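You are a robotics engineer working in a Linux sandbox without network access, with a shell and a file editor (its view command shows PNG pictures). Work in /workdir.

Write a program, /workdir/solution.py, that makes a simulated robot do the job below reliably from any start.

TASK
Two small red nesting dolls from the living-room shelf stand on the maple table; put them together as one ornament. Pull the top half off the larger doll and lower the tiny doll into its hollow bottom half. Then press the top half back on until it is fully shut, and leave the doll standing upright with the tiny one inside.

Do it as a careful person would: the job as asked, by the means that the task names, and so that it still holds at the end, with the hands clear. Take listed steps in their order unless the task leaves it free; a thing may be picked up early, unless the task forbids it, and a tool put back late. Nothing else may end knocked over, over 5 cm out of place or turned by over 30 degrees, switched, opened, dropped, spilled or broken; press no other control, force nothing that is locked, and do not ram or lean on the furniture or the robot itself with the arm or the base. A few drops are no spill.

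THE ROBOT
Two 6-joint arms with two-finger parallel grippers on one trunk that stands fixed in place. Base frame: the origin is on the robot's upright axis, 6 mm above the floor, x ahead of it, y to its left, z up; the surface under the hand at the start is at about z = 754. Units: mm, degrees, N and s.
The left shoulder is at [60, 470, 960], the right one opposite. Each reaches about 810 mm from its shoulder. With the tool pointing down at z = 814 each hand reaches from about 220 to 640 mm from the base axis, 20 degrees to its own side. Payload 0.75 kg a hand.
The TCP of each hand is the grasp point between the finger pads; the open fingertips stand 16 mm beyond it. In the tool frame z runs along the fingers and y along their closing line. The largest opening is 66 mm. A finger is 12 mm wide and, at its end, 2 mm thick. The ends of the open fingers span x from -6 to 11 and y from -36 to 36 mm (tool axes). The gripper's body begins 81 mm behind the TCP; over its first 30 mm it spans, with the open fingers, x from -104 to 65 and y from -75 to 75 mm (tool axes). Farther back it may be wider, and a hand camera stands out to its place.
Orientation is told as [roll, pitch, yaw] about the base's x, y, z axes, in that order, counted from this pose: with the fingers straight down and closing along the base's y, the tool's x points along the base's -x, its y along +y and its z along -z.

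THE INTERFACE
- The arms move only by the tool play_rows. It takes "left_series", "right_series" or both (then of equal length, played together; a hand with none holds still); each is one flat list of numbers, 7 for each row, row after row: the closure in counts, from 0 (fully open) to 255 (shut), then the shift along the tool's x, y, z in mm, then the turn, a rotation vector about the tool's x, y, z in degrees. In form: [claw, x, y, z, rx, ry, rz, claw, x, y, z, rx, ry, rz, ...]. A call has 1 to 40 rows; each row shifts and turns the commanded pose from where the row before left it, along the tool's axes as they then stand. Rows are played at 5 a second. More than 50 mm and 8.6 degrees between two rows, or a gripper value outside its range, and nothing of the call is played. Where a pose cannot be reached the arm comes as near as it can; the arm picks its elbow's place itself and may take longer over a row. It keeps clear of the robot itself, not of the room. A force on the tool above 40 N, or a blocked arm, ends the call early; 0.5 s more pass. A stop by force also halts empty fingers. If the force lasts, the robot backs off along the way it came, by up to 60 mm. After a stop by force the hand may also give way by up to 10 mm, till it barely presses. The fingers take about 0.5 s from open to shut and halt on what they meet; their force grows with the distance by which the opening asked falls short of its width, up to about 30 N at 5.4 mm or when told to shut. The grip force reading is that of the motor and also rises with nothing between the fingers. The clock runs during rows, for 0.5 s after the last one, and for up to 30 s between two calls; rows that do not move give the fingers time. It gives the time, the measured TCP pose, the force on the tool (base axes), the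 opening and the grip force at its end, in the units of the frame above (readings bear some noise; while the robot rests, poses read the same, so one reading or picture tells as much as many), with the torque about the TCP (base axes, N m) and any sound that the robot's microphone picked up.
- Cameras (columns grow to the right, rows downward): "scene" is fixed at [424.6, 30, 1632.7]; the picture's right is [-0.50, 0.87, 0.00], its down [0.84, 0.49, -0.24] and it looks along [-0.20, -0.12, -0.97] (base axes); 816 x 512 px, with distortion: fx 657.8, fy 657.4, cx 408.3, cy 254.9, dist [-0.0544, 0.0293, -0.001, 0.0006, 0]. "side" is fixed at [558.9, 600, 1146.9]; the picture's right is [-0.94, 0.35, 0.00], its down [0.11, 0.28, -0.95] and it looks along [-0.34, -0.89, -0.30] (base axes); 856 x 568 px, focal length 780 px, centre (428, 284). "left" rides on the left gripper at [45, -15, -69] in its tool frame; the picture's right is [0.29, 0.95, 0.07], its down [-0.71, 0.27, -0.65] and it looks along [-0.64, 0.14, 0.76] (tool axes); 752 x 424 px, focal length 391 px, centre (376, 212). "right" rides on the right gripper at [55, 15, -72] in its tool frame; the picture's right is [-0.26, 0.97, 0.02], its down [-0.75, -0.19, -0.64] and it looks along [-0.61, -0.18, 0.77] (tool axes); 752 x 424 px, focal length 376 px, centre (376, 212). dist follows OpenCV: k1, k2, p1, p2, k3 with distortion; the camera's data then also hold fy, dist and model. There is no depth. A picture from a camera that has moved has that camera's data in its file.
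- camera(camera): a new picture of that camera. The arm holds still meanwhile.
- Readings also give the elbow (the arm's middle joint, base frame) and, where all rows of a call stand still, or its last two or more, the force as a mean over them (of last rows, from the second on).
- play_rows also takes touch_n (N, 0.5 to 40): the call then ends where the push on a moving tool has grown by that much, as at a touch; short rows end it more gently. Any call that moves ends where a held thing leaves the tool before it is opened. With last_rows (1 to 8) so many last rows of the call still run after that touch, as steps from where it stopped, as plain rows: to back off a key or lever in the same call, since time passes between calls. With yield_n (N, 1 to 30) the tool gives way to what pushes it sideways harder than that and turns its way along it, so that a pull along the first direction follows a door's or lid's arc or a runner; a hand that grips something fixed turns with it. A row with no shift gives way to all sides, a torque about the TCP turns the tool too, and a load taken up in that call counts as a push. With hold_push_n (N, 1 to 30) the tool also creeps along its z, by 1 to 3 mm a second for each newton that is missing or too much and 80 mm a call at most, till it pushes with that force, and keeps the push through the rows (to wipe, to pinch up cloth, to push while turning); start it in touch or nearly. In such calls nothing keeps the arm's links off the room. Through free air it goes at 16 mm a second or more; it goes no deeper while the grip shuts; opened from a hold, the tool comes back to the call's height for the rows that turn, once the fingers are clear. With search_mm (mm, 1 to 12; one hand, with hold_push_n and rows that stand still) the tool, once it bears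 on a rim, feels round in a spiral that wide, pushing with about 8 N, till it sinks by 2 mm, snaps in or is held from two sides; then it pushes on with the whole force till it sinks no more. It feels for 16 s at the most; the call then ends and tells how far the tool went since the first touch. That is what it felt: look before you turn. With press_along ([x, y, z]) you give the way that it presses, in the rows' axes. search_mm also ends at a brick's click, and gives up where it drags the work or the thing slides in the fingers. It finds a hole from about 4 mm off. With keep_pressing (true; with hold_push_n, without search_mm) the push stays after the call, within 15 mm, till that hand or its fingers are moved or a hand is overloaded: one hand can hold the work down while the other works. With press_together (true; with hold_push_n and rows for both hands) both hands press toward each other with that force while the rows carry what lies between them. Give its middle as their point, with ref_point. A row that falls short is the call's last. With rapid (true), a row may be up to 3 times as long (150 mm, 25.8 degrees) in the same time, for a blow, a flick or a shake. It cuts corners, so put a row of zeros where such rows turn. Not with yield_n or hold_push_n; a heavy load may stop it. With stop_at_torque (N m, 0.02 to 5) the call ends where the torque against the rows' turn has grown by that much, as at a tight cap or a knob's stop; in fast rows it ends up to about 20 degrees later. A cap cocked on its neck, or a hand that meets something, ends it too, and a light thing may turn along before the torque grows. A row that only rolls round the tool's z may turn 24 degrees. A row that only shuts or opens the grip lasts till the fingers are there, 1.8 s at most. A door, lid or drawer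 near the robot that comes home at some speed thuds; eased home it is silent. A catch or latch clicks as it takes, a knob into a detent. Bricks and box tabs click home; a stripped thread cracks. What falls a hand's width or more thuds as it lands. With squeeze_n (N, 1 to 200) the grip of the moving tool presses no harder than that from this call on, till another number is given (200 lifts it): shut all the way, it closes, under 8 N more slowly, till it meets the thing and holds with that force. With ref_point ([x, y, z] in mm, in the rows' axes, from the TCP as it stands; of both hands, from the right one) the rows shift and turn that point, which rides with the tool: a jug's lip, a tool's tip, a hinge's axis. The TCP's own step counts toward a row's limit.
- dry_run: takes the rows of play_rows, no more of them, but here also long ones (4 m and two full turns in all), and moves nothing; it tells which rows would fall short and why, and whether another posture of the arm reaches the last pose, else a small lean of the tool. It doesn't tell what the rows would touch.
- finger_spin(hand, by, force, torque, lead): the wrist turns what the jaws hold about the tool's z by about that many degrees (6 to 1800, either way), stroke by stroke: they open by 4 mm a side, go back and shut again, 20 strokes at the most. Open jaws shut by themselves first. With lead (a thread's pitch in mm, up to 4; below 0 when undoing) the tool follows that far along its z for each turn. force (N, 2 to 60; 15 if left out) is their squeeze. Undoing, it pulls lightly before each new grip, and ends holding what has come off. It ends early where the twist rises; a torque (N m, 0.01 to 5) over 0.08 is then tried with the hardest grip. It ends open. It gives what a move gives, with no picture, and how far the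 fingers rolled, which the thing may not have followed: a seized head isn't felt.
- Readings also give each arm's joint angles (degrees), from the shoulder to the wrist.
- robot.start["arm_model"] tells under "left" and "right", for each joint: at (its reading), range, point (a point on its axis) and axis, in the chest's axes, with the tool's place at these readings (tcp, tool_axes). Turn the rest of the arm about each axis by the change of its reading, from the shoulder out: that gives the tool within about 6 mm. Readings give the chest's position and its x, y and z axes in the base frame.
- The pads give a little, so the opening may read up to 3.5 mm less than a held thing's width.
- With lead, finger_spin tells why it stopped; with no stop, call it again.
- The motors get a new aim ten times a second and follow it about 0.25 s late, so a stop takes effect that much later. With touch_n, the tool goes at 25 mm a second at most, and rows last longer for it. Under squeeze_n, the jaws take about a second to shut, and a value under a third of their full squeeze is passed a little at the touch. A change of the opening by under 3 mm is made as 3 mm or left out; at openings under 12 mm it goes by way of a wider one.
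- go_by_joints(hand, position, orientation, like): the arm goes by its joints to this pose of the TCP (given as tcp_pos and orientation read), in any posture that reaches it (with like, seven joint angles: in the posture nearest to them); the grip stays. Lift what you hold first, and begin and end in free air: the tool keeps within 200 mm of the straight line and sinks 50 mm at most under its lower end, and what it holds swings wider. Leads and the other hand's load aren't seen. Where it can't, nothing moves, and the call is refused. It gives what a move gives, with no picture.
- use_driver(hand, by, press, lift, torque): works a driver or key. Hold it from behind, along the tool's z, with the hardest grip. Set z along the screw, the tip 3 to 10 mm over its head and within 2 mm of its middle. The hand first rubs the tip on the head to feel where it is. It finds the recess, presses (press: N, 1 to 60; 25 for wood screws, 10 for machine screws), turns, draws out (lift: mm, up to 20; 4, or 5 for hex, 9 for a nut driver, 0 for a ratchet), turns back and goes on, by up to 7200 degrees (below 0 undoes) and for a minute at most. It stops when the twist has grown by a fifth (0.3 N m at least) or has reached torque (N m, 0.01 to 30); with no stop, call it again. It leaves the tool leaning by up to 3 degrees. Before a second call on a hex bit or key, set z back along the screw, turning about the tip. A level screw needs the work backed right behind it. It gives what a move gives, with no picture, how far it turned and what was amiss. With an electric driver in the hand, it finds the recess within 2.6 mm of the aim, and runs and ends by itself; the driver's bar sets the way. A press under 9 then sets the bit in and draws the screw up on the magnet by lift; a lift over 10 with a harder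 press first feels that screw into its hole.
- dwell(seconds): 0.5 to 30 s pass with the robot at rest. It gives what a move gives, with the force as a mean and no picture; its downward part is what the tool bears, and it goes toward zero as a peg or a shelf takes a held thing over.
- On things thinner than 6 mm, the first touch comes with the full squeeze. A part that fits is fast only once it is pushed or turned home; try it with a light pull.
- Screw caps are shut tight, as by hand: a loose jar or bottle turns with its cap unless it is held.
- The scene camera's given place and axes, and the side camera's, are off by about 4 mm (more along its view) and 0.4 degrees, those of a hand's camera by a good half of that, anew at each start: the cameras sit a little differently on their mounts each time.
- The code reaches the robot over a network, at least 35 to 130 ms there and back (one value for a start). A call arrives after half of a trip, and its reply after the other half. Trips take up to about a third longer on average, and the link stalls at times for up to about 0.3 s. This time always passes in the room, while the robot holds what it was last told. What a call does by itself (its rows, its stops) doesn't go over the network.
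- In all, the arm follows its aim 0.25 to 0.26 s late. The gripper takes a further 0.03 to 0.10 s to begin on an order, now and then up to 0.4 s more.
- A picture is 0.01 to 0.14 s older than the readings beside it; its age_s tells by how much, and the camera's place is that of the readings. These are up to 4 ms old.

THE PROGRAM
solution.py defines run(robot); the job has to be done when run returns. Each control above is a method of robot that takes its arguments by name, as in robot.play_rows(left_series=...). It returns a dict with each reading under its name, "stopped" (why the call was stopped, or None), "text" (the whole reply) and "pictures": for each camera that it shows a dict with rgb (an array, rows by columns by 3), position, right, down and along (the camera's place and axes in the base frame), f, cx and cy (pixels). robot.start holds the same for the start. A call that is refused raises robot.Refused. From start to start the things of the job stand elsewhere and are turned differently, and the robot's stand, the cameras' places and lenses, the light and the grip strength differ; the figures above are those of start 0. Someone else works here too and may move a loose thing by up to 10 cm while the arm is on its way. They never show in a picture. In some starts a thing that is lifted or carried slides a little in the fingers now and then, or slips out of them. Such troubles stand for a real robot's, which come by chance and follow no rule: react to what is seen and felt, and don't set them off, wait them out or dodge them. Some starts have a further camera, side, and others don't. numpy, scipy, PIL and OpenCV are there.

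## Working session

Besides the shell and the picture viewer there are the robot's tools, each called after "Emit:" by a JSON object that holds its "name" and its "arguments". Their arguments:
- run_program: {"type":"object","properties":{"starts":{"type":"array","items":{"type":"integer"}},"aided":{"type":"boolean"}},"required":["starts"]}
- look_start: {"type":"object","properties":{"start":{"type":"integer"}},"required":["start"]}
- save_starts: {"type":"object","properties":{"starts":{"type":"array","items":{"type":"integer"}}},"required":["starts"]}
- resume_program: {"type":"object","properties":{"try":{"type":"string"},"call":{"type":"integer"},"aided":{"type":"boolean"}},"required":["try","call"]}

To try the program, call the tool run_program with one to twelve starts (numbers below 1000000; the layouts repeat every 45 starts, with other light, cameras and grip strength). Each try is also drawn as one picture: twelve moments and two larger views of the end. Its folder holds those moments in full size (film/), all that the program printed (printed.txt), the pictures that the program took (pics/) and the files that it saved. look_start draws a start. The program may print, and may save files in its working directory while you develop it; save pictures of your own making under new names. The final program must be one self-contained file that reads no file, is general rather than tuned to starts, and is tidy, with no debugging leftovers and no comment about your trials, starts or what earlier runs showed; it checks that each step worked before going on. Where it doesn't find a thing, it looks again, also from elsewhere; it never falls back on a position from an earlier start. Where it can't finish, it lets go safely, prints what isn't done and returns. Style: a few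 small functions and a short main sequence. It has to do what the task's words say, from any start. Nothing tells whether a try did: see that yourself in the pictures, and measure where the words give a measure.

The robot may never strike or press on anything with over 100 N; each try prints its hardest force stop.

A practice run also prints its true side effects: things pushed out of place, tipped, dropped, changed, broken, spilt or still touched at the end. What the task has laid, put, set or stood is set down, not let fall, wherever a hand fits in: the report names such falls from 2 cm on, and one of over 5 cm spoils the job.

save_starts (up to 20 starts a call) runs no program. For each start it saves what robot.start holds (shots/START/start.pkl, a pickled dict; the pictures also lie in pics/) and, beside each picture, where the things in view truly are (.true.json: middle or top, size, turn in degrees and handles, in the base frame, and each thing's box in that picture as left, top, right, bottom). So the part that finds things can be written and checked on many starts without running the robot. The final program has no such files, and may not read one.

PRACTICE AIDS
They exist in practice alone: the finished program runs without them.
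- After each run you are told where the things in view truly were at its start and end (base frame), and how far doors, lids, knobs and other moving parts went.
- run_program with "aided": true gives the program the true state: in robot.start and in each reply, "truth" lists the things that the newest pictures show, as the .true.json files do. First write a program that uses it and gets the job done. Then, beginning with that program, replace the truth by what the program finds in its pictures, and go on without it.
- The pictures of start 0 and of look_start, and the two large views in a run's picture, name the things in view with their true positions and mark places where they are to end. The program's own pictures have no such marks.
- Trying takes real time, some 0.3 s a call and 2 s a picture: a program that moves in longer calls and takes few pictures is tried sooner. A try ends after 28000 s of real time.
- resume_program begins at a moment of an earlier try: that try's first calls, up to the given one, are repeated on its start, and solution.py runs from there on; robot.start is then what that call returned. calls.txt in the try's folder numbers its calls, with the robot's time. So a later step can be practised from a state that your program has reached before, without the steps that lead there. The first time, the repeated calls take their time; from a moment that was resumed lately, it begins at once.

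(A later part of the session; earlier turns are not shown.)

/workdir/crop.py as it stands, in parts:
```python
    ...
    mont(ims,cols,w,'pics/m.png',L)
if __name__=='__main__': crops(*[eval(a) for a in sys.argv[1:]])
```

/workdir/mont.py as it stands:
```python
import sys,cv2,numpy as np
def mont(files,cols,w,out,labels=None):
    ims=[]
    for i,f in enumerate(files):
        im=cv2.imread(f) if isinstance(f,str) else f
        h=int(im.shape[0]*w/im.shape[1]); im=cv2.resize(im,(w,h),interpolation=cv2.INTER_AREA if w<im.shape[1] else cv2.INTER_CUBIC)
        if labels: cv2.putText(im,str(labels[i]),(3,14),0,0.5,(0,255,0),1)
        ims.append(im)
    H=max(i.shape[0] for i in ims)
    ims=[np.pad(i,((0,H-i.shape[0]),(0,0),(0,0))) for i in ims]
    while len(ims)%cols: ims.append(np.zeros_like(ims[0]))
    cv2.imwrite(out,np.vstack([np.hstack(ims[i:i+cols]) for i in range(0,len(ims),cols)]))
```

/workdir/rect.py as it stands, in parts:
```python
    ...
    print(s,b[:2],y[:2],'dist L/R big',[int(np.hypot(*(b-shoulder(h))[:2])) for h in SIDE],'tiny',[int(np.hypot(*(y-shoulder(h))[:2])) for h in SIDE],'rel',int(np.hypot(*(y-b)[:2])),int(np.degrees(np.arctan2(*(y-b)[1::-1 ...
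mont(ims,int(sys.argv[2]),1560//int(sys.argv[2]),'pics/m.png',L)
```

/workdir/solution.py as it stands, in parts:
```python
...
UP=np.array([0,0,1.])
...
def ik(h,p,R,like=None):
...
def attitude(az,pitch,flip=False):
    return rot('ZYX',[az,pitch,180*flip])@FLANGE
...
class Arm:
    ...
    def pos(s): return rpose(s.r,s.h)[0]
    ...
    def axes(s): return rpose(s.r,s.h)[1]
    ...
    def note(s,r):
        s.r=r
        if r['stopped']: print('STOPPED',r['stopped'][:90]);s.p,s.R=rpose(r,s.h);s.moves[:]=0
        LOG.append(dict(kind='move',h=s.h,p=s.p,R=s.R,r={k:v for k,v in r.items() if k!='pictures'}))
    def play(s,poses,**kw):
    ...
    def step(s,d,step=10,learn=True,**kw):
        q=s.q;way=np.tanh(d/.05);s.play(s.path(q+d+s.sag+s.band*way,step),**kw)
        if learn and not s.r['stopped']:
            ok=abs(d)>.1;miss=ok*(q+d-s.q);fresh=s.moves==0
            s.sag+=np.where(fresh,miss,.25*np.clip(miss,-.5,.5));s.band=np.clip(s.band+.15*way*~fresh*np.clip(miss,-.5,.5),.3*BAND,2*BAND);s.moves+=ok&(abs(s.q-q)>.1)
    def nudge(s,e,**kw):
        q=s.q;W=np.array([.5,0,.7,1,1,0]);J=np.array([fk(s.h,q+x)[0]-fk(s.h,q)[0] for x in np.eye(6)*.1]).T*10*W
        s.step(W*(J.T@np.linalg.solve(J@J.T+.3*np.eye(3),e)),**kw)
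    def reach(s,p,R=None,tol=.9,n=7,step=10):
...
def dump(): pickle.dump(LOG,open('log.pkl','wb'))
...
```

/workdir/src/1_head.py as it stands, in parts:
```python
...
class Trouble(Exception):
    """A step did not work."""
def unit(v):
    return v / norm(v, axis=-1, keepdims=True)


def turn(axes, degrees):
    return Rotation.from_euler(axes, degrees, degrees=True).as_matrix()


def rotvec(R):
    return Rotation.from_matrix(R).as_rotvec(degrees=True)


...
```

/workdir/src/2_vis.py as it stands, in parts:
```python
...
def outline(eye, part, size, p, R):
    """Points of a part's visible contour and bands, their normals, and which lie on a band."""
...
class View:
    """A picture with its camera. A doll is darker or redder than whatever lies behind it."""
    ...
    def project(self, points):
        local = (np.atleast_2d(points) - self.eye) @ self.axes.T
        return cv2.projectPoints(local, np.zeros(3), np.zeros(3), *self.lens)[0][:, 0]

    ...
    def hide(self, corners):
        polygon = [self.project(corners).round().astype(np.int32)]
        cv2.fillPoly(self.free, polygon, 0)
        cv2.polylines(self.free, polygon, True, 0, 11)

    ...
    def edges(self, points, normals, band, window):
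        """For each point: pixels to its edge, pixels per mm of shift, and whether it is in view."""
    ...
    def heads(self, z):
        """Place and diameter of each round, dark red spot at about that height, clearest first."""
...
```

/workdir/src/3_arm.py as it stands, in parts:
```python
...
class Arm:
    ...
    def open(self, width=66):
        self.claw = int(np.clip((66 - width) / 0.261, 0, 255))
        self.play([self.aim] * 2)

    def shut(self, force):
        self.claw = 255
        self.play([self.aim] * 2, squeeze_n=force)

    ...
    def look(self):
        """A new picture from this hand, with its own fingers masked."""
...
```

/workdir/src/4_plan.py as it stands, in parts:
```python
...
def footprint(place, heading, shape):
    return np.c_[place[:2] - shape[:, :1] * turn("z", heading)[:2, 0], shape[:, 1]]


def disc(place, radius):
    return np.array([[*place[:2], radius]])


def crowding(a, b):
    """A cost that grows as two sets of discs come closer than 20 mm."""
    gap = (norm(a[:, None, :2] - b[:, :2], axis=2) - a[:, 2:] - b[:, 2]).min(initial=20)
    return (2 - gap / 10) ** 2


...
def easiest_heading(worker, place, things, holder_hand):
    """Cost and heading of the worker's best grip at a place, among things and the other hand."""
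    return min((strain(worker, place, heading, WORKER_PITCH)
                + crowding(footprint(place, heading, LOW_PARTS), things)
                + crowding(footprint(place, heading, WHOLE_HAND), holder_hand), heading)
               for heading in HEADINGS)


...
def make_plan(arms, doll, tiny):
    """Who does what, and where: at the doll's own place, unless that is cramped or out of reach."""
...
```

```bash
cd /workdir/src && cat > 5_job.py <<'EOF'
# ---------------------------------------------------------------- the job

USUAL_SIZE, USUAL_TABLE = 55.5, 760.0
GOOD_FIT = 0.45


def tip_pose(fit, R, height, back):
    """The tool's pose with the fingertips' corner so far up a part's axis and back from it."""
    return fit.p + fit.R @ (height * UP - back * unit(R[:, 2] * FLAT) - R @ TIP), fit.R @ R


class Job:
    """What is known of the dolls, and the steps that are taken with them."""

    def __init__(self, robot):
        self.robot, self.arms = robot, [Arm(robot, "left"), Arm(robot, "right")]
        self.holder, self.worker = self.arms
        self.size, self.sized = USUAL_SIZE, False  # the larger doll's height
        self.places, self.plan, self.home = {}, None, None
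        self.held, self.cup = {}, {}  # per arm: its load in its tool's axes; the cup as it sees it

    def survey(self, view, parts):
        """The places of those of these parts that a picture shows."""
        found = {}
        for head, diameter in view.heads(USUAL_TABLE + 30):
            for part in parts:
                if (part is TINY) == (diameter < 0.38 * self.size):
                    found.setdefault(part, head - 30 * UP)
        return found

    def find(self, *parts):
        found = self.survey(View(self.robot.camera(camera="scene")["pictures"]["scene"]), parts)
        if len(found) < len(parts):
            raise Trouble("not found")
        self.places.update(found)

    def see(self, arm, part, guess, doubt):
        """Finds a part with a hand's camera. Returns its fit and the camera's place."""
        view = arm.look()
        fit = view.fit(part, self.size, guess.p, guess.R, doubt)
        if fit.score < GOOD_FIT:
            raise Trouble(f"the {arm.name} camera does not show the {part.name} where it should be")
        return fit, view.eye

    def girth(self, part, height):
        """What the fingers read when they lightly hold a part so far above its base."""
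        tall = self.size * part.scale
        return 2 * tall * np.interp(max(part.low + (height + 0.5) / tall, 0.35), HEIGHTS, RADII) - 0.7

    def take(self, arm, part, heading):
        """Closes in on a standing part, looking anew at each stage, and grips it."""
        if arm is self.holder:
            pitch, height, back = HOLDER_PITCH, max(SEAM * self.size - 20, 4), 1
        else:
            heights = {DOLL: SEAM * self.size + 3, TOP: 4, TINY: 0.55 * TINY.scale * self.size}
            pitch, height, back = WORKER_PITCH, heights[part], -0.5
        R = attitude(heading, pitch)
        fit = Fit(0, self.places[part] + arm.bias, arm.tilt)
        arm.open()
        arm.go(*tip_pose(fit, attitude(heading, pitch + 12), 75, 80))
        fit, _ = self.see(arm, part, fit, 45)
        arm.open(self.girth(part, 0) + 17)
        arm.reach(*tip_pose(fit, R, height + 15, 40), 4)
        far, far_eye = self.see(arm, part, fit, 20)
        arm.reach(*tip_pose(far, R, height + 3, 0), 2)
        fit, eye = self.see(arm, part, far, 10)
        if not self.sized:
            loom = (far.p - far_eye) - (fit.p - eye)
            scale = np.clip((eye - far_eye) @ loom / (loom @ loom), 0.88, 1.12)
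            self.size, fit = self.size * scale, fit._replace(p=eye + (fit.p - eye) * scale)
        for _ in range(3):
            arm.reach(*tip_pose(fit, R, height, back))
            fit, _ = self.see(arm, part, fit, 5)
            if norm(tip_pose(fit, R, height, back)[0] - arm.pos) < 1.3:
                break
        arm.bias, arm.tilt = fit.p - self.places[part], fit.R
        arm.shut(6)
        if abs(arm.width - self.girth(part, height)) > 2.5:
            raise Trouble(f"the {arm.name} hand has no good hold of the {part.name}")
        if part is DOLL:
            self.size, self.sized = self.size * arm.width / self.girth(part, height), True
        arm.shut(12 if part is TINY else 200)
        self.held[arm] = Fit(1, arm.axes.T @ (fit.p - arm.pos), arm.axes.T @ fit.R)

    def load(self, arm):
        """Where a hand's load is by its readings."""
        held = self.held[arm]
        return Fit(held.score, arm.pos + arm.axes @ held.p, arm.axes @ held.R)

    def check_load(self, arm, part, view):
        """Sees how the load now sits in the fingers."""
        fit = view.fit(part, self.size, *self.load(arm)[1:], 6)
        if fit.score < GOOD_FIT:
            raise Trouble(f"the {part.name} has slipped in the {arm.name} hand")
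        self.held[arm] = Fit(fit.score, arm.axes.T @ (fit.p - arm.pos), arm.axes.T @ fit.R)
        return fit

    def carry(self, place, heading, lift):
        """Lifts the worker's load and brings it over a place."""
        arm = self.worker
        arm.go(arm.pos + (place[2] + arm.bias[2] + lift - self.load(arm).p[2]) * UP, arm.axes, 8)
        R = arm.tilt @ attitude(heading, WORKER_PITCH)
        arm.go(place + arm.bias + lift * UP - R @ self.held[arm].p, R, 20)

    def set_down(self, part, place):
        """Lowers the worker's load until it stands at a place."""
        arm = self.worker
        spot = place + arm.bias - arm.axes @ self.held[arm].p
        R = arm.axes
        arm.reach(spot + 8 * UP, R, 2)
        arm.go(spot - 3 * UP, R, 3, free=False)
        self.places[part] = place

    def let_go(self, arm):
        """Opens the fingers a little and backs the hand away."""
        self.held.pop(arm, None)
        arm.open(arm.width + 14)
        arm.go(arm.pos - 30 * arm.axes[:, 2] + 10 * UP, arm.axes, 5)
        arm.go(arm.pos - 30 * arm.axes[:, 2] + 20 * UP, arm.axes, 15)

    def holder_hand(self):
        return footprint(self.plan.place, self.plan.holder_heading, WHOLE_HAND)

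    def heading_at(self, place, *parts):
        things = np.vstack([disc(self.places[part], 17 * part.scale) for part in parts])
        return easiest_heading(self.worker, place, things, self.holder_hand())

    def open_doll(self):
        self.find(DOLL, TINY)
        self.home = self.places[DOLL]
        self.plan = plan = make_plan(self.arms, self.home, self.places[TINY])
        self.worker, self.holder = worker, holder = plan.worker, plan.holder
        if plan.place is self.home:
            self.take(worker, DOLL, plan.heading)
        else:
            self.take(worker, DOLL, easiest_heading(worker, self.home, disc(self.places[TINY], 11), np.zeros((0, 3)))[1])
            self.carry(plan.place, plan.heading, 45)
            self.set_down(DOLL, plan.place)
        self.take(holder, DOLL, plan.holder_heading)
        self.cup[worker] = doll = self.check_load(worker, DOLL, worker.look())
        self.pull()
        self.held[worker] = self.held[worker]._replace(p=self.held[worker].p + self.held[worker].R[:, 2] * SEAM * self.size)
        if self.offset(TOP)[2] < 6:
            raise Trouble("the top did not come off")

    def pull(self):
        worker, holder = self.worker, self.holder
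        seat, R, stand = worker.pos, worker.axes, (holder.pos, holder.axes)
        for lift in range(6, 90, 4):
            worker.go(seat + lift * UP, R, 4, free=False)
            if worker.pos[2] - seat[2] > holder.pos[2] - stand[0][2] + 6:
                break
        worker.reach(seat + UP * max(14, worker.pos[2] - seat[2]), R, 3)
        holder.reach(*stand, 2)

    def park_top(self):
        spots = [self.home + turn("z", angle)[:, 0] * r for angle in range(0, 360, 30) for r in (60, 90)]
        costs = [self.heading_at(spot, DOLL, TINY)[0]
                 + crowding(disc(spot, 17), footprint(self.plan.place, self.plan.heading, LOW_PARTS))
                 + crowding(disc(spot, 40), disc(self.places[TINY], 11)) for spot in spots]
        spot = spots[np.argmin(costs)]
        self.carry(spot, self.heading_at(spot, DOLL, TINY)[1], 45)
        self.set_down(TOP, spot)
        self.let_go(self.worker)

    def offset(self, part):
        """How far the base of the worker's load is from the middle of the cup's seam.

        Each hand's camera counts mostly across its own line of sight."""
        seam = SEAM * self.size * UP
        weights, total = np.zeros((3, 3)), np.zeros(3)
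        for arm in (self.worker, self.holder):
            view = arm.look()
            if arm is self.worker:
                load = self.check_load(arm, part, view)
                cup = view.fit(CUP, self.size, self.cup[arm].p, self.cup[arm].R, 6)
                if cup.score < 0.3:
                    cup = self.cup[arm]
            else:
                cup = self.check_load(arm, CUP, view)
                load = view.fit(part, self.size, cup.p + cup.R @ (seam + offset), cup.R @ lean, 6)
                if load.score < 0.3:
                    break
            offset, lean = cup.R.T @ (load.p - cup.p) - seam, cup.R.T @ load.R
            sight = cup.R.T @ unit(load.p - view.eye)
            weight = LEVEL - 0.95 * np.outer(sight, sight)
            weights, total = weights + weight, total + weight @ offset
            print("   ", arm.name, offset, rotvec(lean)[:2], "%.2f %.2f" % (load.score, cup.score), end="")  # DEBUG
        print(" =", np.linalg.solve(weights, total))  # DEBUG
        return np.linalg.solve(weights, total)

    def hover(self, part, height, within):
        """Centres the worker's load over the cup, its base so far above the seam."""
        arm = self.worker
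        for _ in range(5):
            miss = self.offset(part) - height * UP
            if norm(miss * [1, 1, 0.5]) < within:
                return
            arm.reach(arm.pos - miss, arm.axes, 0.7 * within)
        raise Trouble(f"the {part.name} could not be centred over the bottom half")

    def bring(self, part, height):
        """Carries the worker's load over the cup, its base so far above the seam."""
        arm, cup = self.worker, self.cup[self.worker]
        lift = SEAM * self.size + height
        self.carry(self.plan.place - 35 * turn("z", self.plan.heading)[:, 0], self.plan.heading, max(lift, 45))
        R = cup.R @ attitude(self.plan.heading, WORKER_PITCH)
        arm.reach(cup.p + lift * UP - R @ self.held[arm].p, R, 2)

    def nest_tiny(self):
        self.take(self.worker, TINY, self.heading_at(self.places[TINY], DOLL, TOP)[1])
        self.bring(TINY, 10)
        self.hover(TINY, 7, 1.5)
        arm = self.worker
        spot, R = arm.pos, arm.axes
        room = (arm.pos + R @ TIP - self.load(arm).p)[2] + 7 - LIP * self.size - 3
        arm.reach(spot - 8 * UP, R, 1.5)
        arm.go(spot - room * UP, R, 3, free=False)
        self.let_go(arm)
        self.holder.look()

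    def put_top_on(self):
        arm = self.worker
        self.take(arm, TOP, self.heading_at(self.places[TOP], DOLL)[1])
        self.bring(TOP, 22)
        self.hover(TOP, 19, 2.5)
        self.hover(TOP, 7, 1.2)
        for _ in range(15):
            miss = self.offset(TOP)
            if miss[2] < LIP * self.size - 1:
                break
            arm.nudge(0.5 * UP - miss, free=False)
        for force in range(5, 36, 5):
            arm.step(np.zeros(6), push=force, free=False)
            if self.offset(TOP)[2] < 0.4:
                break
        arm.step(np.zeros(6), free=False)

    def finish(self):
        self.let_go(self.holder)
        self.let_go(self.worker)
        for arm in self.arms:
            arm.go(*arm.home)


def run(robot):
    job = Job(robot)
    try:
        job.open_doll()
        job.park_top()
        job.nest_tiny()
        job.put_top_on()
        job.finish()
    except Trouble as trouble:
        print("not done:", trouble)
EOF
cat > dbg.py <<'EOF'


# ======== development logging only
import pickle as _pk, traceback as _tb
np.set_printoptions(precision=1, suppress=True, linewidth=200, floatmode='fixed')
_LOG = []; _print = print; _TXT = []
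def print(*a, end='\n'):
    s = ' '.join(map(str, a)) + end; _TXT.append(s)
def _truth(t):
    return ' '.join('%s%s/%d' % (x['name'][:3], [int(c) for c in x['centre']], x.get('tilt', -1)) for x in t or [] if 'doll' in x['name'])
def _wrap(cls, name, fn):
    old = getattr(cls, name); setattr(cls, name, lambda s, *a, **k: fn(old, s, *a, **k))
def _play(old, s, poses, **k):
    try: old(s, poses, **k)
    finally:
        r = s.reading
        print('      .', s.name[0], r['time_s'], s.pos, 'lead', s.ik(*s.aim, s.joints) - s.joints, 'w', s.width, 'F', np.array(r[s.name + '_force']).round().astype(int))
        if r.get('heard'): print('  HEARD', r['heard'], r['time_s'])
def _view(old, s, picture, shift=0):
    old(s, picture, shift); s.log = dict(pic=picture, shift=shift, hide=[], fits=[], n=len(_LOG), truth=_TR[0]); _LOG.append(s.log)
    print('      . pic', s.log['n'], _truth(_TR[0]))
def _hide(old, s, c): s.log['hide'].append(c); old(s, c)
def _fit(old, s, part, size, p, R, doubt):
    f = old(s, part, size, p, R, doubt); s.log['fits'].append((tuple(part), size, p, R, doubt, tuple(f)))
    print('      . fit', part.name, '%.2f' % f.score, f.p, 'moved', f.p - p, 'tilt', rotvec(f.R)[:2], 'H %.1f' % size); return f
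def _stage(name):
    def fn(old, s, *a, **k):
        print(' >', name, *[x.name if hasattr(x, 'name') else np.round(x, 1) for x in a if not callable(x)]); r = old(s, *a, **k)
        if name == 'take': print('   took H %.1f w %.1f' % (s.size, a[0].width), 'bias', a[0].bias)
        return r
    return fn
_TR = [None]
_wrap(Arm, 'play', _play); _wrap(View, '__init__', _view); _wrap(View, 'hide', _hide); _wrap(View, 'fit', _fit)
for _n in 'take pull set_down hover let_go finish press seat find right'.split():
    if hasattr(Job, _n): _wrap(Job, _n, _stage(_n))
class _Robot:
    def __init__(s, r): s._r = r
    def __getattr__(s, k): return getattr(s._r, k)
    def camera(s, **k):
        r = s._r.camera(**k); _TR[0] = r.get('truth'); return r
_run = run
def run(robot):
    try: _run(_Robot(robot))
    except Exception: print(_tb.format_exc())
    T = ''.join(_TXT); open('log.txt', 'w').write(T); _pk.dump(_LOG, open('log.pkl', 'wb'))
    _print('\n'.join(l for l in T.split('\n') if l and (l[0] != ' ' or l.startswith('  HEARD') or l.startswith('  File')))[-900:])
EOF
cd .. && cat > mk.sh <<'EOF'
#!/bin/bash
# mk.sh: development build; mk.sh final: the tidy file alone
cd /workdir
if [ "$1" = final ]; then cat src/[1-5]_*.py | grep -v '# DEBUG' > solution.py; else cat src/[1-5]_*.py $1 src/dbg.py > solution.py; fi
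python3 -m py_compile solution.py && wc -l solution.py
EOF
cat > ov.py <<'EOF'
for f in ('1_head','2_vis'): exec(open('/workdir/src/%s.py'%f).read())
from mont import mont
import glob,sys,pickle
def draw(m,v,fits,half=None):
    im=cv2.resize(m['pic']['rgb'][...,::-1].copy(),None,fx=2,fy=2,interpolation=cv2.INTER_CUBIC);U=[]
    for part,H,f in fits:
        P,N,line=outline(v.eye,Part(*part),H,f[1],f[2]);e,J,seen=v.edges(P,N,line,3);U.append(v.project(P))
        for u,x,s in zip(U[-1],e,seen): cv2.circle(im,tuple(map(int,np.clip(np.round(u*2+.5),-9999,9999))),1,(255,0,0) if not s else (0,255,0) if abs(x)<1.1 else (0,0,255),-1)
    if U and min(f[2][0] for f in fits)>.3 or len(U)>1: U=np.vstack(U)*2;c=(U.min(0)+U.max(0))/2;r=half or int(np.clip(np.ptp(U,axis=0).max()*.6,80,520))
    else: c=np.array([752,424]);r=520
    return cv2.warpAffine(im,np.float64([[1,0,r-c[0]//1],[0,1,r-c[1]//1]]),(2*r,2*r))[::-1,::-1].copy()
def hv(m):
    v=View(m['pic'],m['shift'])
    for c in m['hide']: v.hide(c)
    return v
def pics(run):
    a,_,b=run.partition('.');return pickle.load(open(sorted(glob.glob('/workdir/runs/%s_start%s/log.pkl'%(a.zfill(3),b or '*')))[-1],'rb'))
if __name__=='__main__':
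    ims=[];L=[]
    for spec in sys.argv[1:]:
        run,_,sel=spec.partition('@');M=list(enumerate(pics(run)))
        if sel: M=[M[i] for i in eval('np.r_[%s]'%sel) if i<len(M)]
        for i,m in M:
            F=m['fits'];ims.append(draw(m,hv(m),[(f[0],f[1],f[5]) for f in F]));L.append('%s %d %s'%(run,i,' '.join('%.2f'%f[5][0] for f in F)))
    c=min(len(ims),4 if len(ims)<=8 else 6 if len(ims)<=24 else 8);mont(ims,c,min(500,1560//c),'pics/m.png',L)
EOF
chmod +x mk.sh; ./mk.sh
```

```text
749 solution.py
```

Emit:
{"name": "run_program", "arguments": {"starts": [0,2,5,6], "aided": true}}

```text
start 0: the program ran to its end; ended at 97 s after 60 calls; force stops 0; side effects: nesting doll is still touched; picture: runs/028_start0/film.png
truly, at the start (base frame, mm): second smallest nesting doll middle [480.0, -5.0, 769.0], turned 69.0 degrees; smallest nesting doll middle [337.0, -116.0, 774.0], turned 68.0 degrees; top of the second smallest nesting doll middle [480.0, -5.0, 797.0], turned 69.0 degrees; tumbler middle [672.0, 242.0, 800.0], turned 128.0 degrees
truly, at the end (base frame, mm): second smallest nesting doll middle [479.0, -5.0, 769.0], turned 69.0 degrees; smallest nesting doll middle [287.0, -172.0, 774.0], turned 65.0 degrees; top of the second smallest nesting doll middle [416.0, -58.0, 771.0], turned -10.0 degrees; tumbler middle [672.0, 242.0, 800.0], turned 128.0 degrees; poetry book middle [628.0, -303.0, 787.0], turned 65.0 degrees; travel book middle [628.0, -303.0, 766.0], turned 77.0 degrees; teaspoon middle [759.0, 250.0, 761.0], turned 64.0 degrees
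  HEARD pop 24.0
not done: the right camera does not show the tiny doll where it should be

start 2: the program ran to its end; ended at 58 s after 32 calls; force stops 0; side effects: nesting doll is still touched; picture: runs/028_start2/film.png
truly, at the start (base frame, mm): second smallest nesting doll middle [408.0, 71.0, 772.0], turned 102.0 degrees; smallest nesting doll middle [292.0, -84.0, 777.0], turned 177.0 degrees; top of the second smallest nesting doll middle [408.0, 71.0, 800.0], turned 102.0 degrees; poetry book middle [551.0, -196.0, 791.0], turned 114.0 degrees; travel book middle [551.0, -196.0, 770.0], turned 127.0 degrees; tumbler middle [496.0, 428.0, 804.0], turned 148.0 degrees; tea timer middle [654.0, 300.0, 820.0], turned 82.0 degrees
truly, at the end (base frame, mm): second smallest nesting doll middle [405.0, 72.0, 773.0], turned 103.0 degrees; smallest nesting doll middle [292.0, -84.0, 777.0], turned 177.0 degrees; top of the second smallest nesting doll middle [403.0, 203.0, 770.0], turned -118.0 degrees; poetry book middle [551.0, -196.0, 791.0], turned 114.0 degrees; travel book middle [551.0, -196.0, 770.0], turned 127.0 degrees; tumbler middle [496.0, 428.0, 804.0], turned 148.0 degrees; tea timer middle [654.0, 300.0, 820.0], turned 82.0 degrees; mug middle [590.0, 479.0, 805.0], turned -112.0 degrees
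  HEARD pop 47.3
not done: the left arm was stopped: stopped in row 40 (left hand): the held thing left the tool; the commanded pose is now the measured one

start 5: the program ran to its end; ended at 199 s after 161 calls; force stops 0; side effects: nesting doll is still touched; nesting doll/cap is still touched; picture: runs/028_start5/film.png
truly, at the start (base frame, mm): second smallest nesting doll middle [446.0, 92.0, 780.0], turned 103.0 degrees; smallest nesting doll middle [366.0, 51.0, 785.0], turned 51.0 degrees; top of the second smallest nesting doll middle [446.0, 92.0, 808.0], turned 103.0 degrees; tea timer middle [637.0, 326.0, 828.0], turned 46.0 degrees; poetry book middle [632.0, -234.0, 798.0], turned 49.0 degrees; travel book middle [632.0, -234.0, 777.0], turned 62.0 degrees; tumbler middle [628.0, 419.0, 811.0], turned 40.0 degrees
truly, at the end (base frame, mm): second smallest nesting doll middle [445.0, 93.0, 780.0], turned 99.0 degrees; smallest nesting doll middle [444.0, 92.0, 789.0], turned 123.0 degrees; top of the second smallest nesting doll middle [445.0, 93.0, 808.0], turned 99.0 degrees; tea timer middle [637.0, 326.0, 828.0], turned 46.0 degrees; tumbler middle [628.0, 419.0, 811.0], turned 40.0 degrees; poetry book middle [632.0, -234.0, 798.0], turned 49.0 degrees; travel book middle [632.0, -234.0, 777.0], turned 62.0 degrees
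  HEARD pop 52.5
  HEARD snap 198.1
not done: the bottom half has slipped in the left hand

start 6: the program ran to its end; ended at 81 s after 52 calls; force stops 0; side effects: nesting doll is still touched; picture: runs/028_start6/film.png
truly, at the start (base frame, mm): second smallest nesting doll middle [473.0, 72.0, 766.0], turned 84.0 degrees; smallest nesting doll middle [381.0, 7.0, 770.0], turned -143.0 degrees; top of the second smallest nesting doll middle [473.0, 72.0, 793.0], turned 84.0 degrees; poetry book middle [618.0, -256.0, 784.0], turned 119.0 degrees; travel book middle [618.0, -256.0, 763.0], turned 132.0 degrees; tumbler middle [575.0, 430.0, 797.0], turned 47.0 degrees
truly, at the end (base frame, mm): second smallest nesting doll middle [474.0, 72.0, 766.0], turned 84.0 degrees; smallest nesting doll middle [402.0, -75.0, 770.0], turned -152.0 degrees; top of the second smallest nesting doll middle [556.0, 30.0, 767.0], turned 68.0 degrees; tea timer middle [732.0, 273.0, 814.0], turned 88.0 degrees; tumbler middle [575.0, 430.0, 797.0], turned 47.0 degrees; travel book middle [618.0, -256.0, 763.0], turned 132.0 degrees; poetry book middle [618.0, -256.0, 784.0], turned 119.0 degrees; wooden tray middle [908.0, 25.0, 782.0], turned 87.0 degrees
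  HEARD pop 44.1
not done: the right camera does not show the tiny doll where it should be
```

```bash
cd /workdir && cat mk.sh && wc -l src/* && cat src/1_head.py src/2_vis.py
```

```text
#!/bin/bash
# mk.sh: development build; mk.sh final: the tidy file alone
cd /workdir
if [ "$1" = final ]; then cat src/[1-5]_*.py | grep -v '# DEBUG' > solution.py; else cat src/[1-5]_*.py $1 src/dbg.py > solution.py; fi
python3 -m py_compile solution.py && wc -l solution.py
   42 src/1_head.py
  167 src/2_vis.py
  167 src/3_arm.py
   72 src/4_plan.py
  255 src/5_job.py
   46 src/dbg.py
  749 total
"""Nests the tiny doll in the larger one.

One hand, the holder, keeps the larger doll's bottom half (the cup) still. The other, the worker,
pulls the top off, stands it aside, lowers the tiny doll into the cup and presses the top back on.
The arms' readings are too coarse for this, so each step is guided and checked by fitting the
dolls' shape to pictures. Units: mm, degrees and N.
"""
from collections import namedtuple
from itertools import product

import cv2
import numpy as np
from numpy.linalg import norm
from scipy.interpolate import PchipInterpolator
from scipy.ndimage import map_coordinates
from scipy.spatial.transform import Rotation

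UP = np.array([0.0, 0.0, 1.0])
FLAT = np.array([1.0, 1.0, 0.0])
LEVEL = np.eye(3)


class Trouble(Exception):
    """A step did not work."""


def unit(v):
    return v / norm(v, axis=-1, keepdims=True)


def turn(axes, degrees):
    return Rotation.from_euler(axes, degrees, degrees=True).as_matrix()


def rotvec(R):
    return Rotation.from_matrix(R).as_rotvec(degrees=True)


def matrix(vector):
    return Rotation.from_rotvec(vector, degrees=True).as_matrix()


# ---------------------------------------------------------------- seeing

# The dolls' profile, in parts of their height.
HEIGHTS = np.r_[np.linspace(0, 0.95, 20), 0.98, 0.995, 1]
RADII = np.array([.21, .2264, .2415, .2562, .2698, .2796, .2848, .287, .2862, .2826, .2768, .269,
                  .257, .2418, .229, .2199, .2121, .2008, .1797, .1356, .0863, .043, 0])
ARC = np.r_[0, np.cumsum(np.hypot(np.diff(HEIGHTS), np.diff(RADII)))]
PROFILE = PchipInterpolator(ARC, np.c_[RADII, HEIGHTS])
SEAM, LIP, GOLD_BANDS = 0.451, 0.053, (0.064, 0.633)

Part = namedtuple("Part", "name scale low high")
DOLL, TINY = Part("larger doll", 1, 0, 1), Part("tiny doll", 0.654, 0, 1)
TOP, CUP = Part("top half", 1, SEAM, 1), Part("bottom half", 1, 0, SEAM)

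# How well a part matches a picture (0 to 1), the middle of its base and its axes.
Fit = namedtuple("Fit", "score p R")

# Corners of a fully open finger as the hand's camera sees it (tool axes).
FINGER = np.array([[-13.6, 36.8, -20.3], [-0.55, 33.2, 16], [9.05, 33.2, 16], [9.05, 35.8, 16],
                   [16.5, 51.4, -20.3]])


def outline(eye, part, size, p, R):
    """Points of a part's visible contour and bands, their normals, and which lie on a band."""
    size = size * part.scale
    eye = R.T @ (eye - p) / size + part.low * UP
    ends = np.interp([part.low + 0.02, part.high - 0.002], HEIGHTS, ARC)
    arc = np.linspace(*ends, int(60 * (part.high - part.low)))
    (r, z), (dr, dz) = PROFILE(arc).T, unit(PROFILE(arc, 1)).T
    graze = (r * dz - (z - eye[2]) * dr) / (dz * norm(eye[:2]))
    r, z, dr, dz, graze = np.tile(np.array([r, z, dr, dz, graze])[:, abs(graze) < 1], 2)
    a = np.arctan2(eye[1], eye[0]) + np.arccos(graze) * np.repeat([1, -1], len(r) // 2)
    points = [np.c_[r * np.cos(a), r * np.sin(a), z]]
    normals, band = [np.c_[dz * np.cos(a), dz * np.sin(a), -dr]], [False] * len(a)
    a = np.arange(0, 2 * np.pi, 0.09)
    out = np.c_[np.cos(a), np.sin(a), 0 * a]
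    bands = [(z, 0) for z in GOLD_BANDS if norm(eye) < 8]
    for z, side in [(part.low, -1), (part.high, 1)] + bands:
        if part.low <= z <= part.high and z < 1:
            arc = np.interp(z, HEIGHTS, ARC)
            ring, (dr, dz) = PROFILE(arc)[0] * out + z * UP, unit(PROFILE(arc, 1))
            facing = ((dz * out - dr * UP) * unit(eye - ring)).sum(1) > 0.1
            points.append(ring[facing])
            normals.append((side or 1) * unit(np.cross(np.cross(UP, out), ring - eye))[facing])
            band += [side == 0] * facing.sum()
    points = (np.vstack(points) - part.low * UP) * size
    return points @ R.T + p, np.vstack(normals) @ R.T, np.array(band)


def robust_solve(J, miss, window, stiffness, prior=0):
    """Least squares for J x = miss that discounts outliers and leans toward a prior."""
    x = np.zeros(J.shape[1])
    for spread in window / np.array([2, 3, 4]):
        weighted = J.T * (miss <= window) / (1 + ((miss - J @ x) / spread) ** 2)
        x = np.linalg.solve(weighted @ J + np.diag(stiffness), weighted @ miss + stiffness * prior)
    return x


class View:
    """A picture with its camera. A doll is darker or redder than whatever lies behind it."""

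    def __init__(self, picture, shift=0):
        self.eye = np.array(picture["position"]) + shift
        self.axes = np.array([picture[k] for k in ("right", "down", "along")])
        self.f = picture["f"]
        self.lens = (np.array([[self.f, 0, picture["cx"] - 0.5],
                               [0, picture.get("fy", self.f), picture["cy"] - 0.5], [0, 0, 1]]),
                     np.float64(picture.get("dist", [0] * 5)))
        r, g, _ = cv2.split(cv2.GaussianBlur(np.float32(picture["rgb"]), (0, 0), 0.8))
        self.light, self.red = np.maximum(1.3 * g - 0.3 * r, -5), r - g
        self.redness = np.log((r + 15) / (g + 15))
        self.tone = cv2.GaussianBlur(np.log(g + 15) - 1.5 * self.redness, (0, 0), 2)
        self.free = np.ones(r.shape, np.uint8)

    def project(self, points):
        local = (np.atleast_2d(points) - self.eye) @ self.axes.T
        return cv2.projectPoints(local, np.zeros(3), np.zeros(3), *self.lens)[0][:, 0]

    def at_height(self, pixel, z):
        ray = np.r_[cv2.undistortPoints(np.float64([[pixel]]), *self.lens)[0, 0], 1] @ self.axes
        return self.eye + ray * (z - self.eye[2]) / min(ray[2], -0.01)

    def hide(self, corners):
        polygon = [self.project(corners).round().astype(np.int32)]
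        cv2.fillPoly(self.free, polygon, 0)
        cv2.polylines(self.free, polygon, True, 0, 11)

    def slide(self, points, normals, band, window):
        """The shift across the view, within so many pixels, that best lays an outline on edges."""
        at = self.project(points)
        n = unit(self.project(points + 0.1 * normals) - at)
        at, n = np.r_[at - 2 * n * band[:, None], (at + 2 * n)[band]], np.r_[n, -n[band]]
        pad = 2 * window + 2
        slope = np.array(np.gradient(self.tone)[::-1])
        slope *= self.free / (np.hypot(*slope) + 0.04)
        slope = np.pad(slope, [(0, 0), (pad, pad), (pad, pad)])
        near = ((at > -window) & (at < np.array(self.free.shape[::-1]) + window)).all(1)
        votes = np.zeros((2 * window + 1,) * 2, np.float32)
        for (x, y), (a, b) in zip(at[near].round().astype(int) + pad, n[near].tolist()):
            patch = slope[:, y - window:y + window + 1, x - window:x + window + 1]
            votes += a * patch[0] + b * patch[1]
        best = np.array(cv2.minMaxLoc(votes)[3]) - window
        return best @ self.axes[:2] * ((points.mean(0) - self.eye) @ self.axes[2]) / self.f

    def edges(self, points, normals, band, window):
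        """For each point: pixels to its edge, pixels per mm of shift, and whether it is in view."""
        at = self.project(points)
        n = unit(self.project(points + 0.1 * normals) - at)
        steps = np.arange(-window - 3, window + 3.01, 0.25)
        probes = np.moveaxis(at[:, None] + steps[:, None] * n[:, None], 2, 0)[::-1]
        light, red = (map_coordinates(m, probes, order=1, mode="nearest")
                      for m in (self.light, self.red))
        free = map_coordinates(self.free, probes, order=0)[:, 12:-12] > 0
        ridge = light[:, 12:-12] - np.maximum(light[:, 24:], light[:, :-24])
        step = np.maximum(light[:, 16:-8] - light[:, 8:-16], red[:, 8:-16] - red[:, 16:-8])
        strength = np.where(band[:, None], ridge, step) * free
        seen = free[:, free.shape[1] // 2]
        miss = np.where(seen & (strength.max(1) > 5), steps[12:-12][strength.argmax(1)], 1e3)
        J = np.stack([10 * ((self.project(points + 0.1 * d) - at) * n).sum(1) for d in LEVEL], 1)
        return miss, J, seen

    def refine(self, part, size, p, R, windows=(9, 6, 4, 3, 2, 3)):
        """Settles a part's pose on the nearby edges."""
        expected, stiffness = R, np.repeat([1e-3, 0.9], 3)
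        for window in windows:
            points, normals, band = outline(self.eye, part, size, p, R)
            miss, J, seen = self.edges(points, normals, band, window)
            J = np.c_[J, np.radians(np.cross(points - p, J))]
            x = robust_solve(J, miss, window, stiffness, np.r_[0, 0, 0, rotvec(expected @ R.T)])
            p, R = p + x[:3], matrix(x[3:]) @ R
        return Fit((abs(miss) < 1.1).sum() / max(seen.sum(), 0.6 * len(seen)), p, R)

    def fit(self, part, size, p, R, doubt):
        """The best pose of a part that is within about `doubt` mm of p."""
        half = R[:, 2] * size * part.scale * (part.high - part.low) / 2
        sight, fits = p + half - self.eye, [Fit(0, p, R)]
        depths = int(doubt / norm(sight) / 0.06) + 1
        for k in range(-depths, depths + 1):
            guess = p + sight * (1.06 ** k - 1)
            for window in (int(doubt * self.f / norm(sight)), 8):
                guess = guess + self.slide(*outline(self.eye, part, size, guess, R), window)
            fits.append(self.refine(part, size, guess, R))
        return max((f for f in fits if norm(f.p - p) < 1.5 * doubt + 5), key=lambda f: f.score)

    def heads(self, z):
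        """Place and diameter of each round, dark red spot at about that height, clearest first."""
        redness = cv2.GaussianBlur(self.redness, (0, 0), 1)
        excess = cv2.morphologyEx(redness, cv2.MORPH_TOPHAT, np.ones((61, 61), np.uint8))
        peaks = excess > np.maximum(0.13, 0.6 * cv2.dilate(excess, np.ones((21, 21), np.uint8)))
        _, _, stats, middles = cv2.connectedComponentsWithStats(np.uint8(peaks))
        rows, columns = np.indices(redness.shape)
        found = []
        for middle in middles[1:][stats[1:, 4] > 12]:
            place = self.at_height(middle, z)
            pixel = (place - self.eye) @ self.axes[2] / self.f
            r = np.hypot(columns - middle[0], rows - middle[1]) * pixel
            core, ring = r < 5, abs(r - 26) < 3
            if 0 < pixel < 3:
                red = (redness > (np.median(redness[core]) + np.median(redness[ring])) / 2) & (r < 26)
                diameter = 2 * pixel * np.sqrt(red.sum() / np.pi)
                spread = np.sqrt(8 * (r[red] ** 2).mean()) / diameter
                shade = np.median(self.light[core]) / max(np.median(self.light[ring]), 1)
                if 12 < diameter < 33 and spread < 1.12 and shade < 0.72:
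                    found.append((spread + 0.1 * shade, place, diameter))
        return [spot[1:] for spot in sorted(found, key=lambda spot: spot[0])]
```

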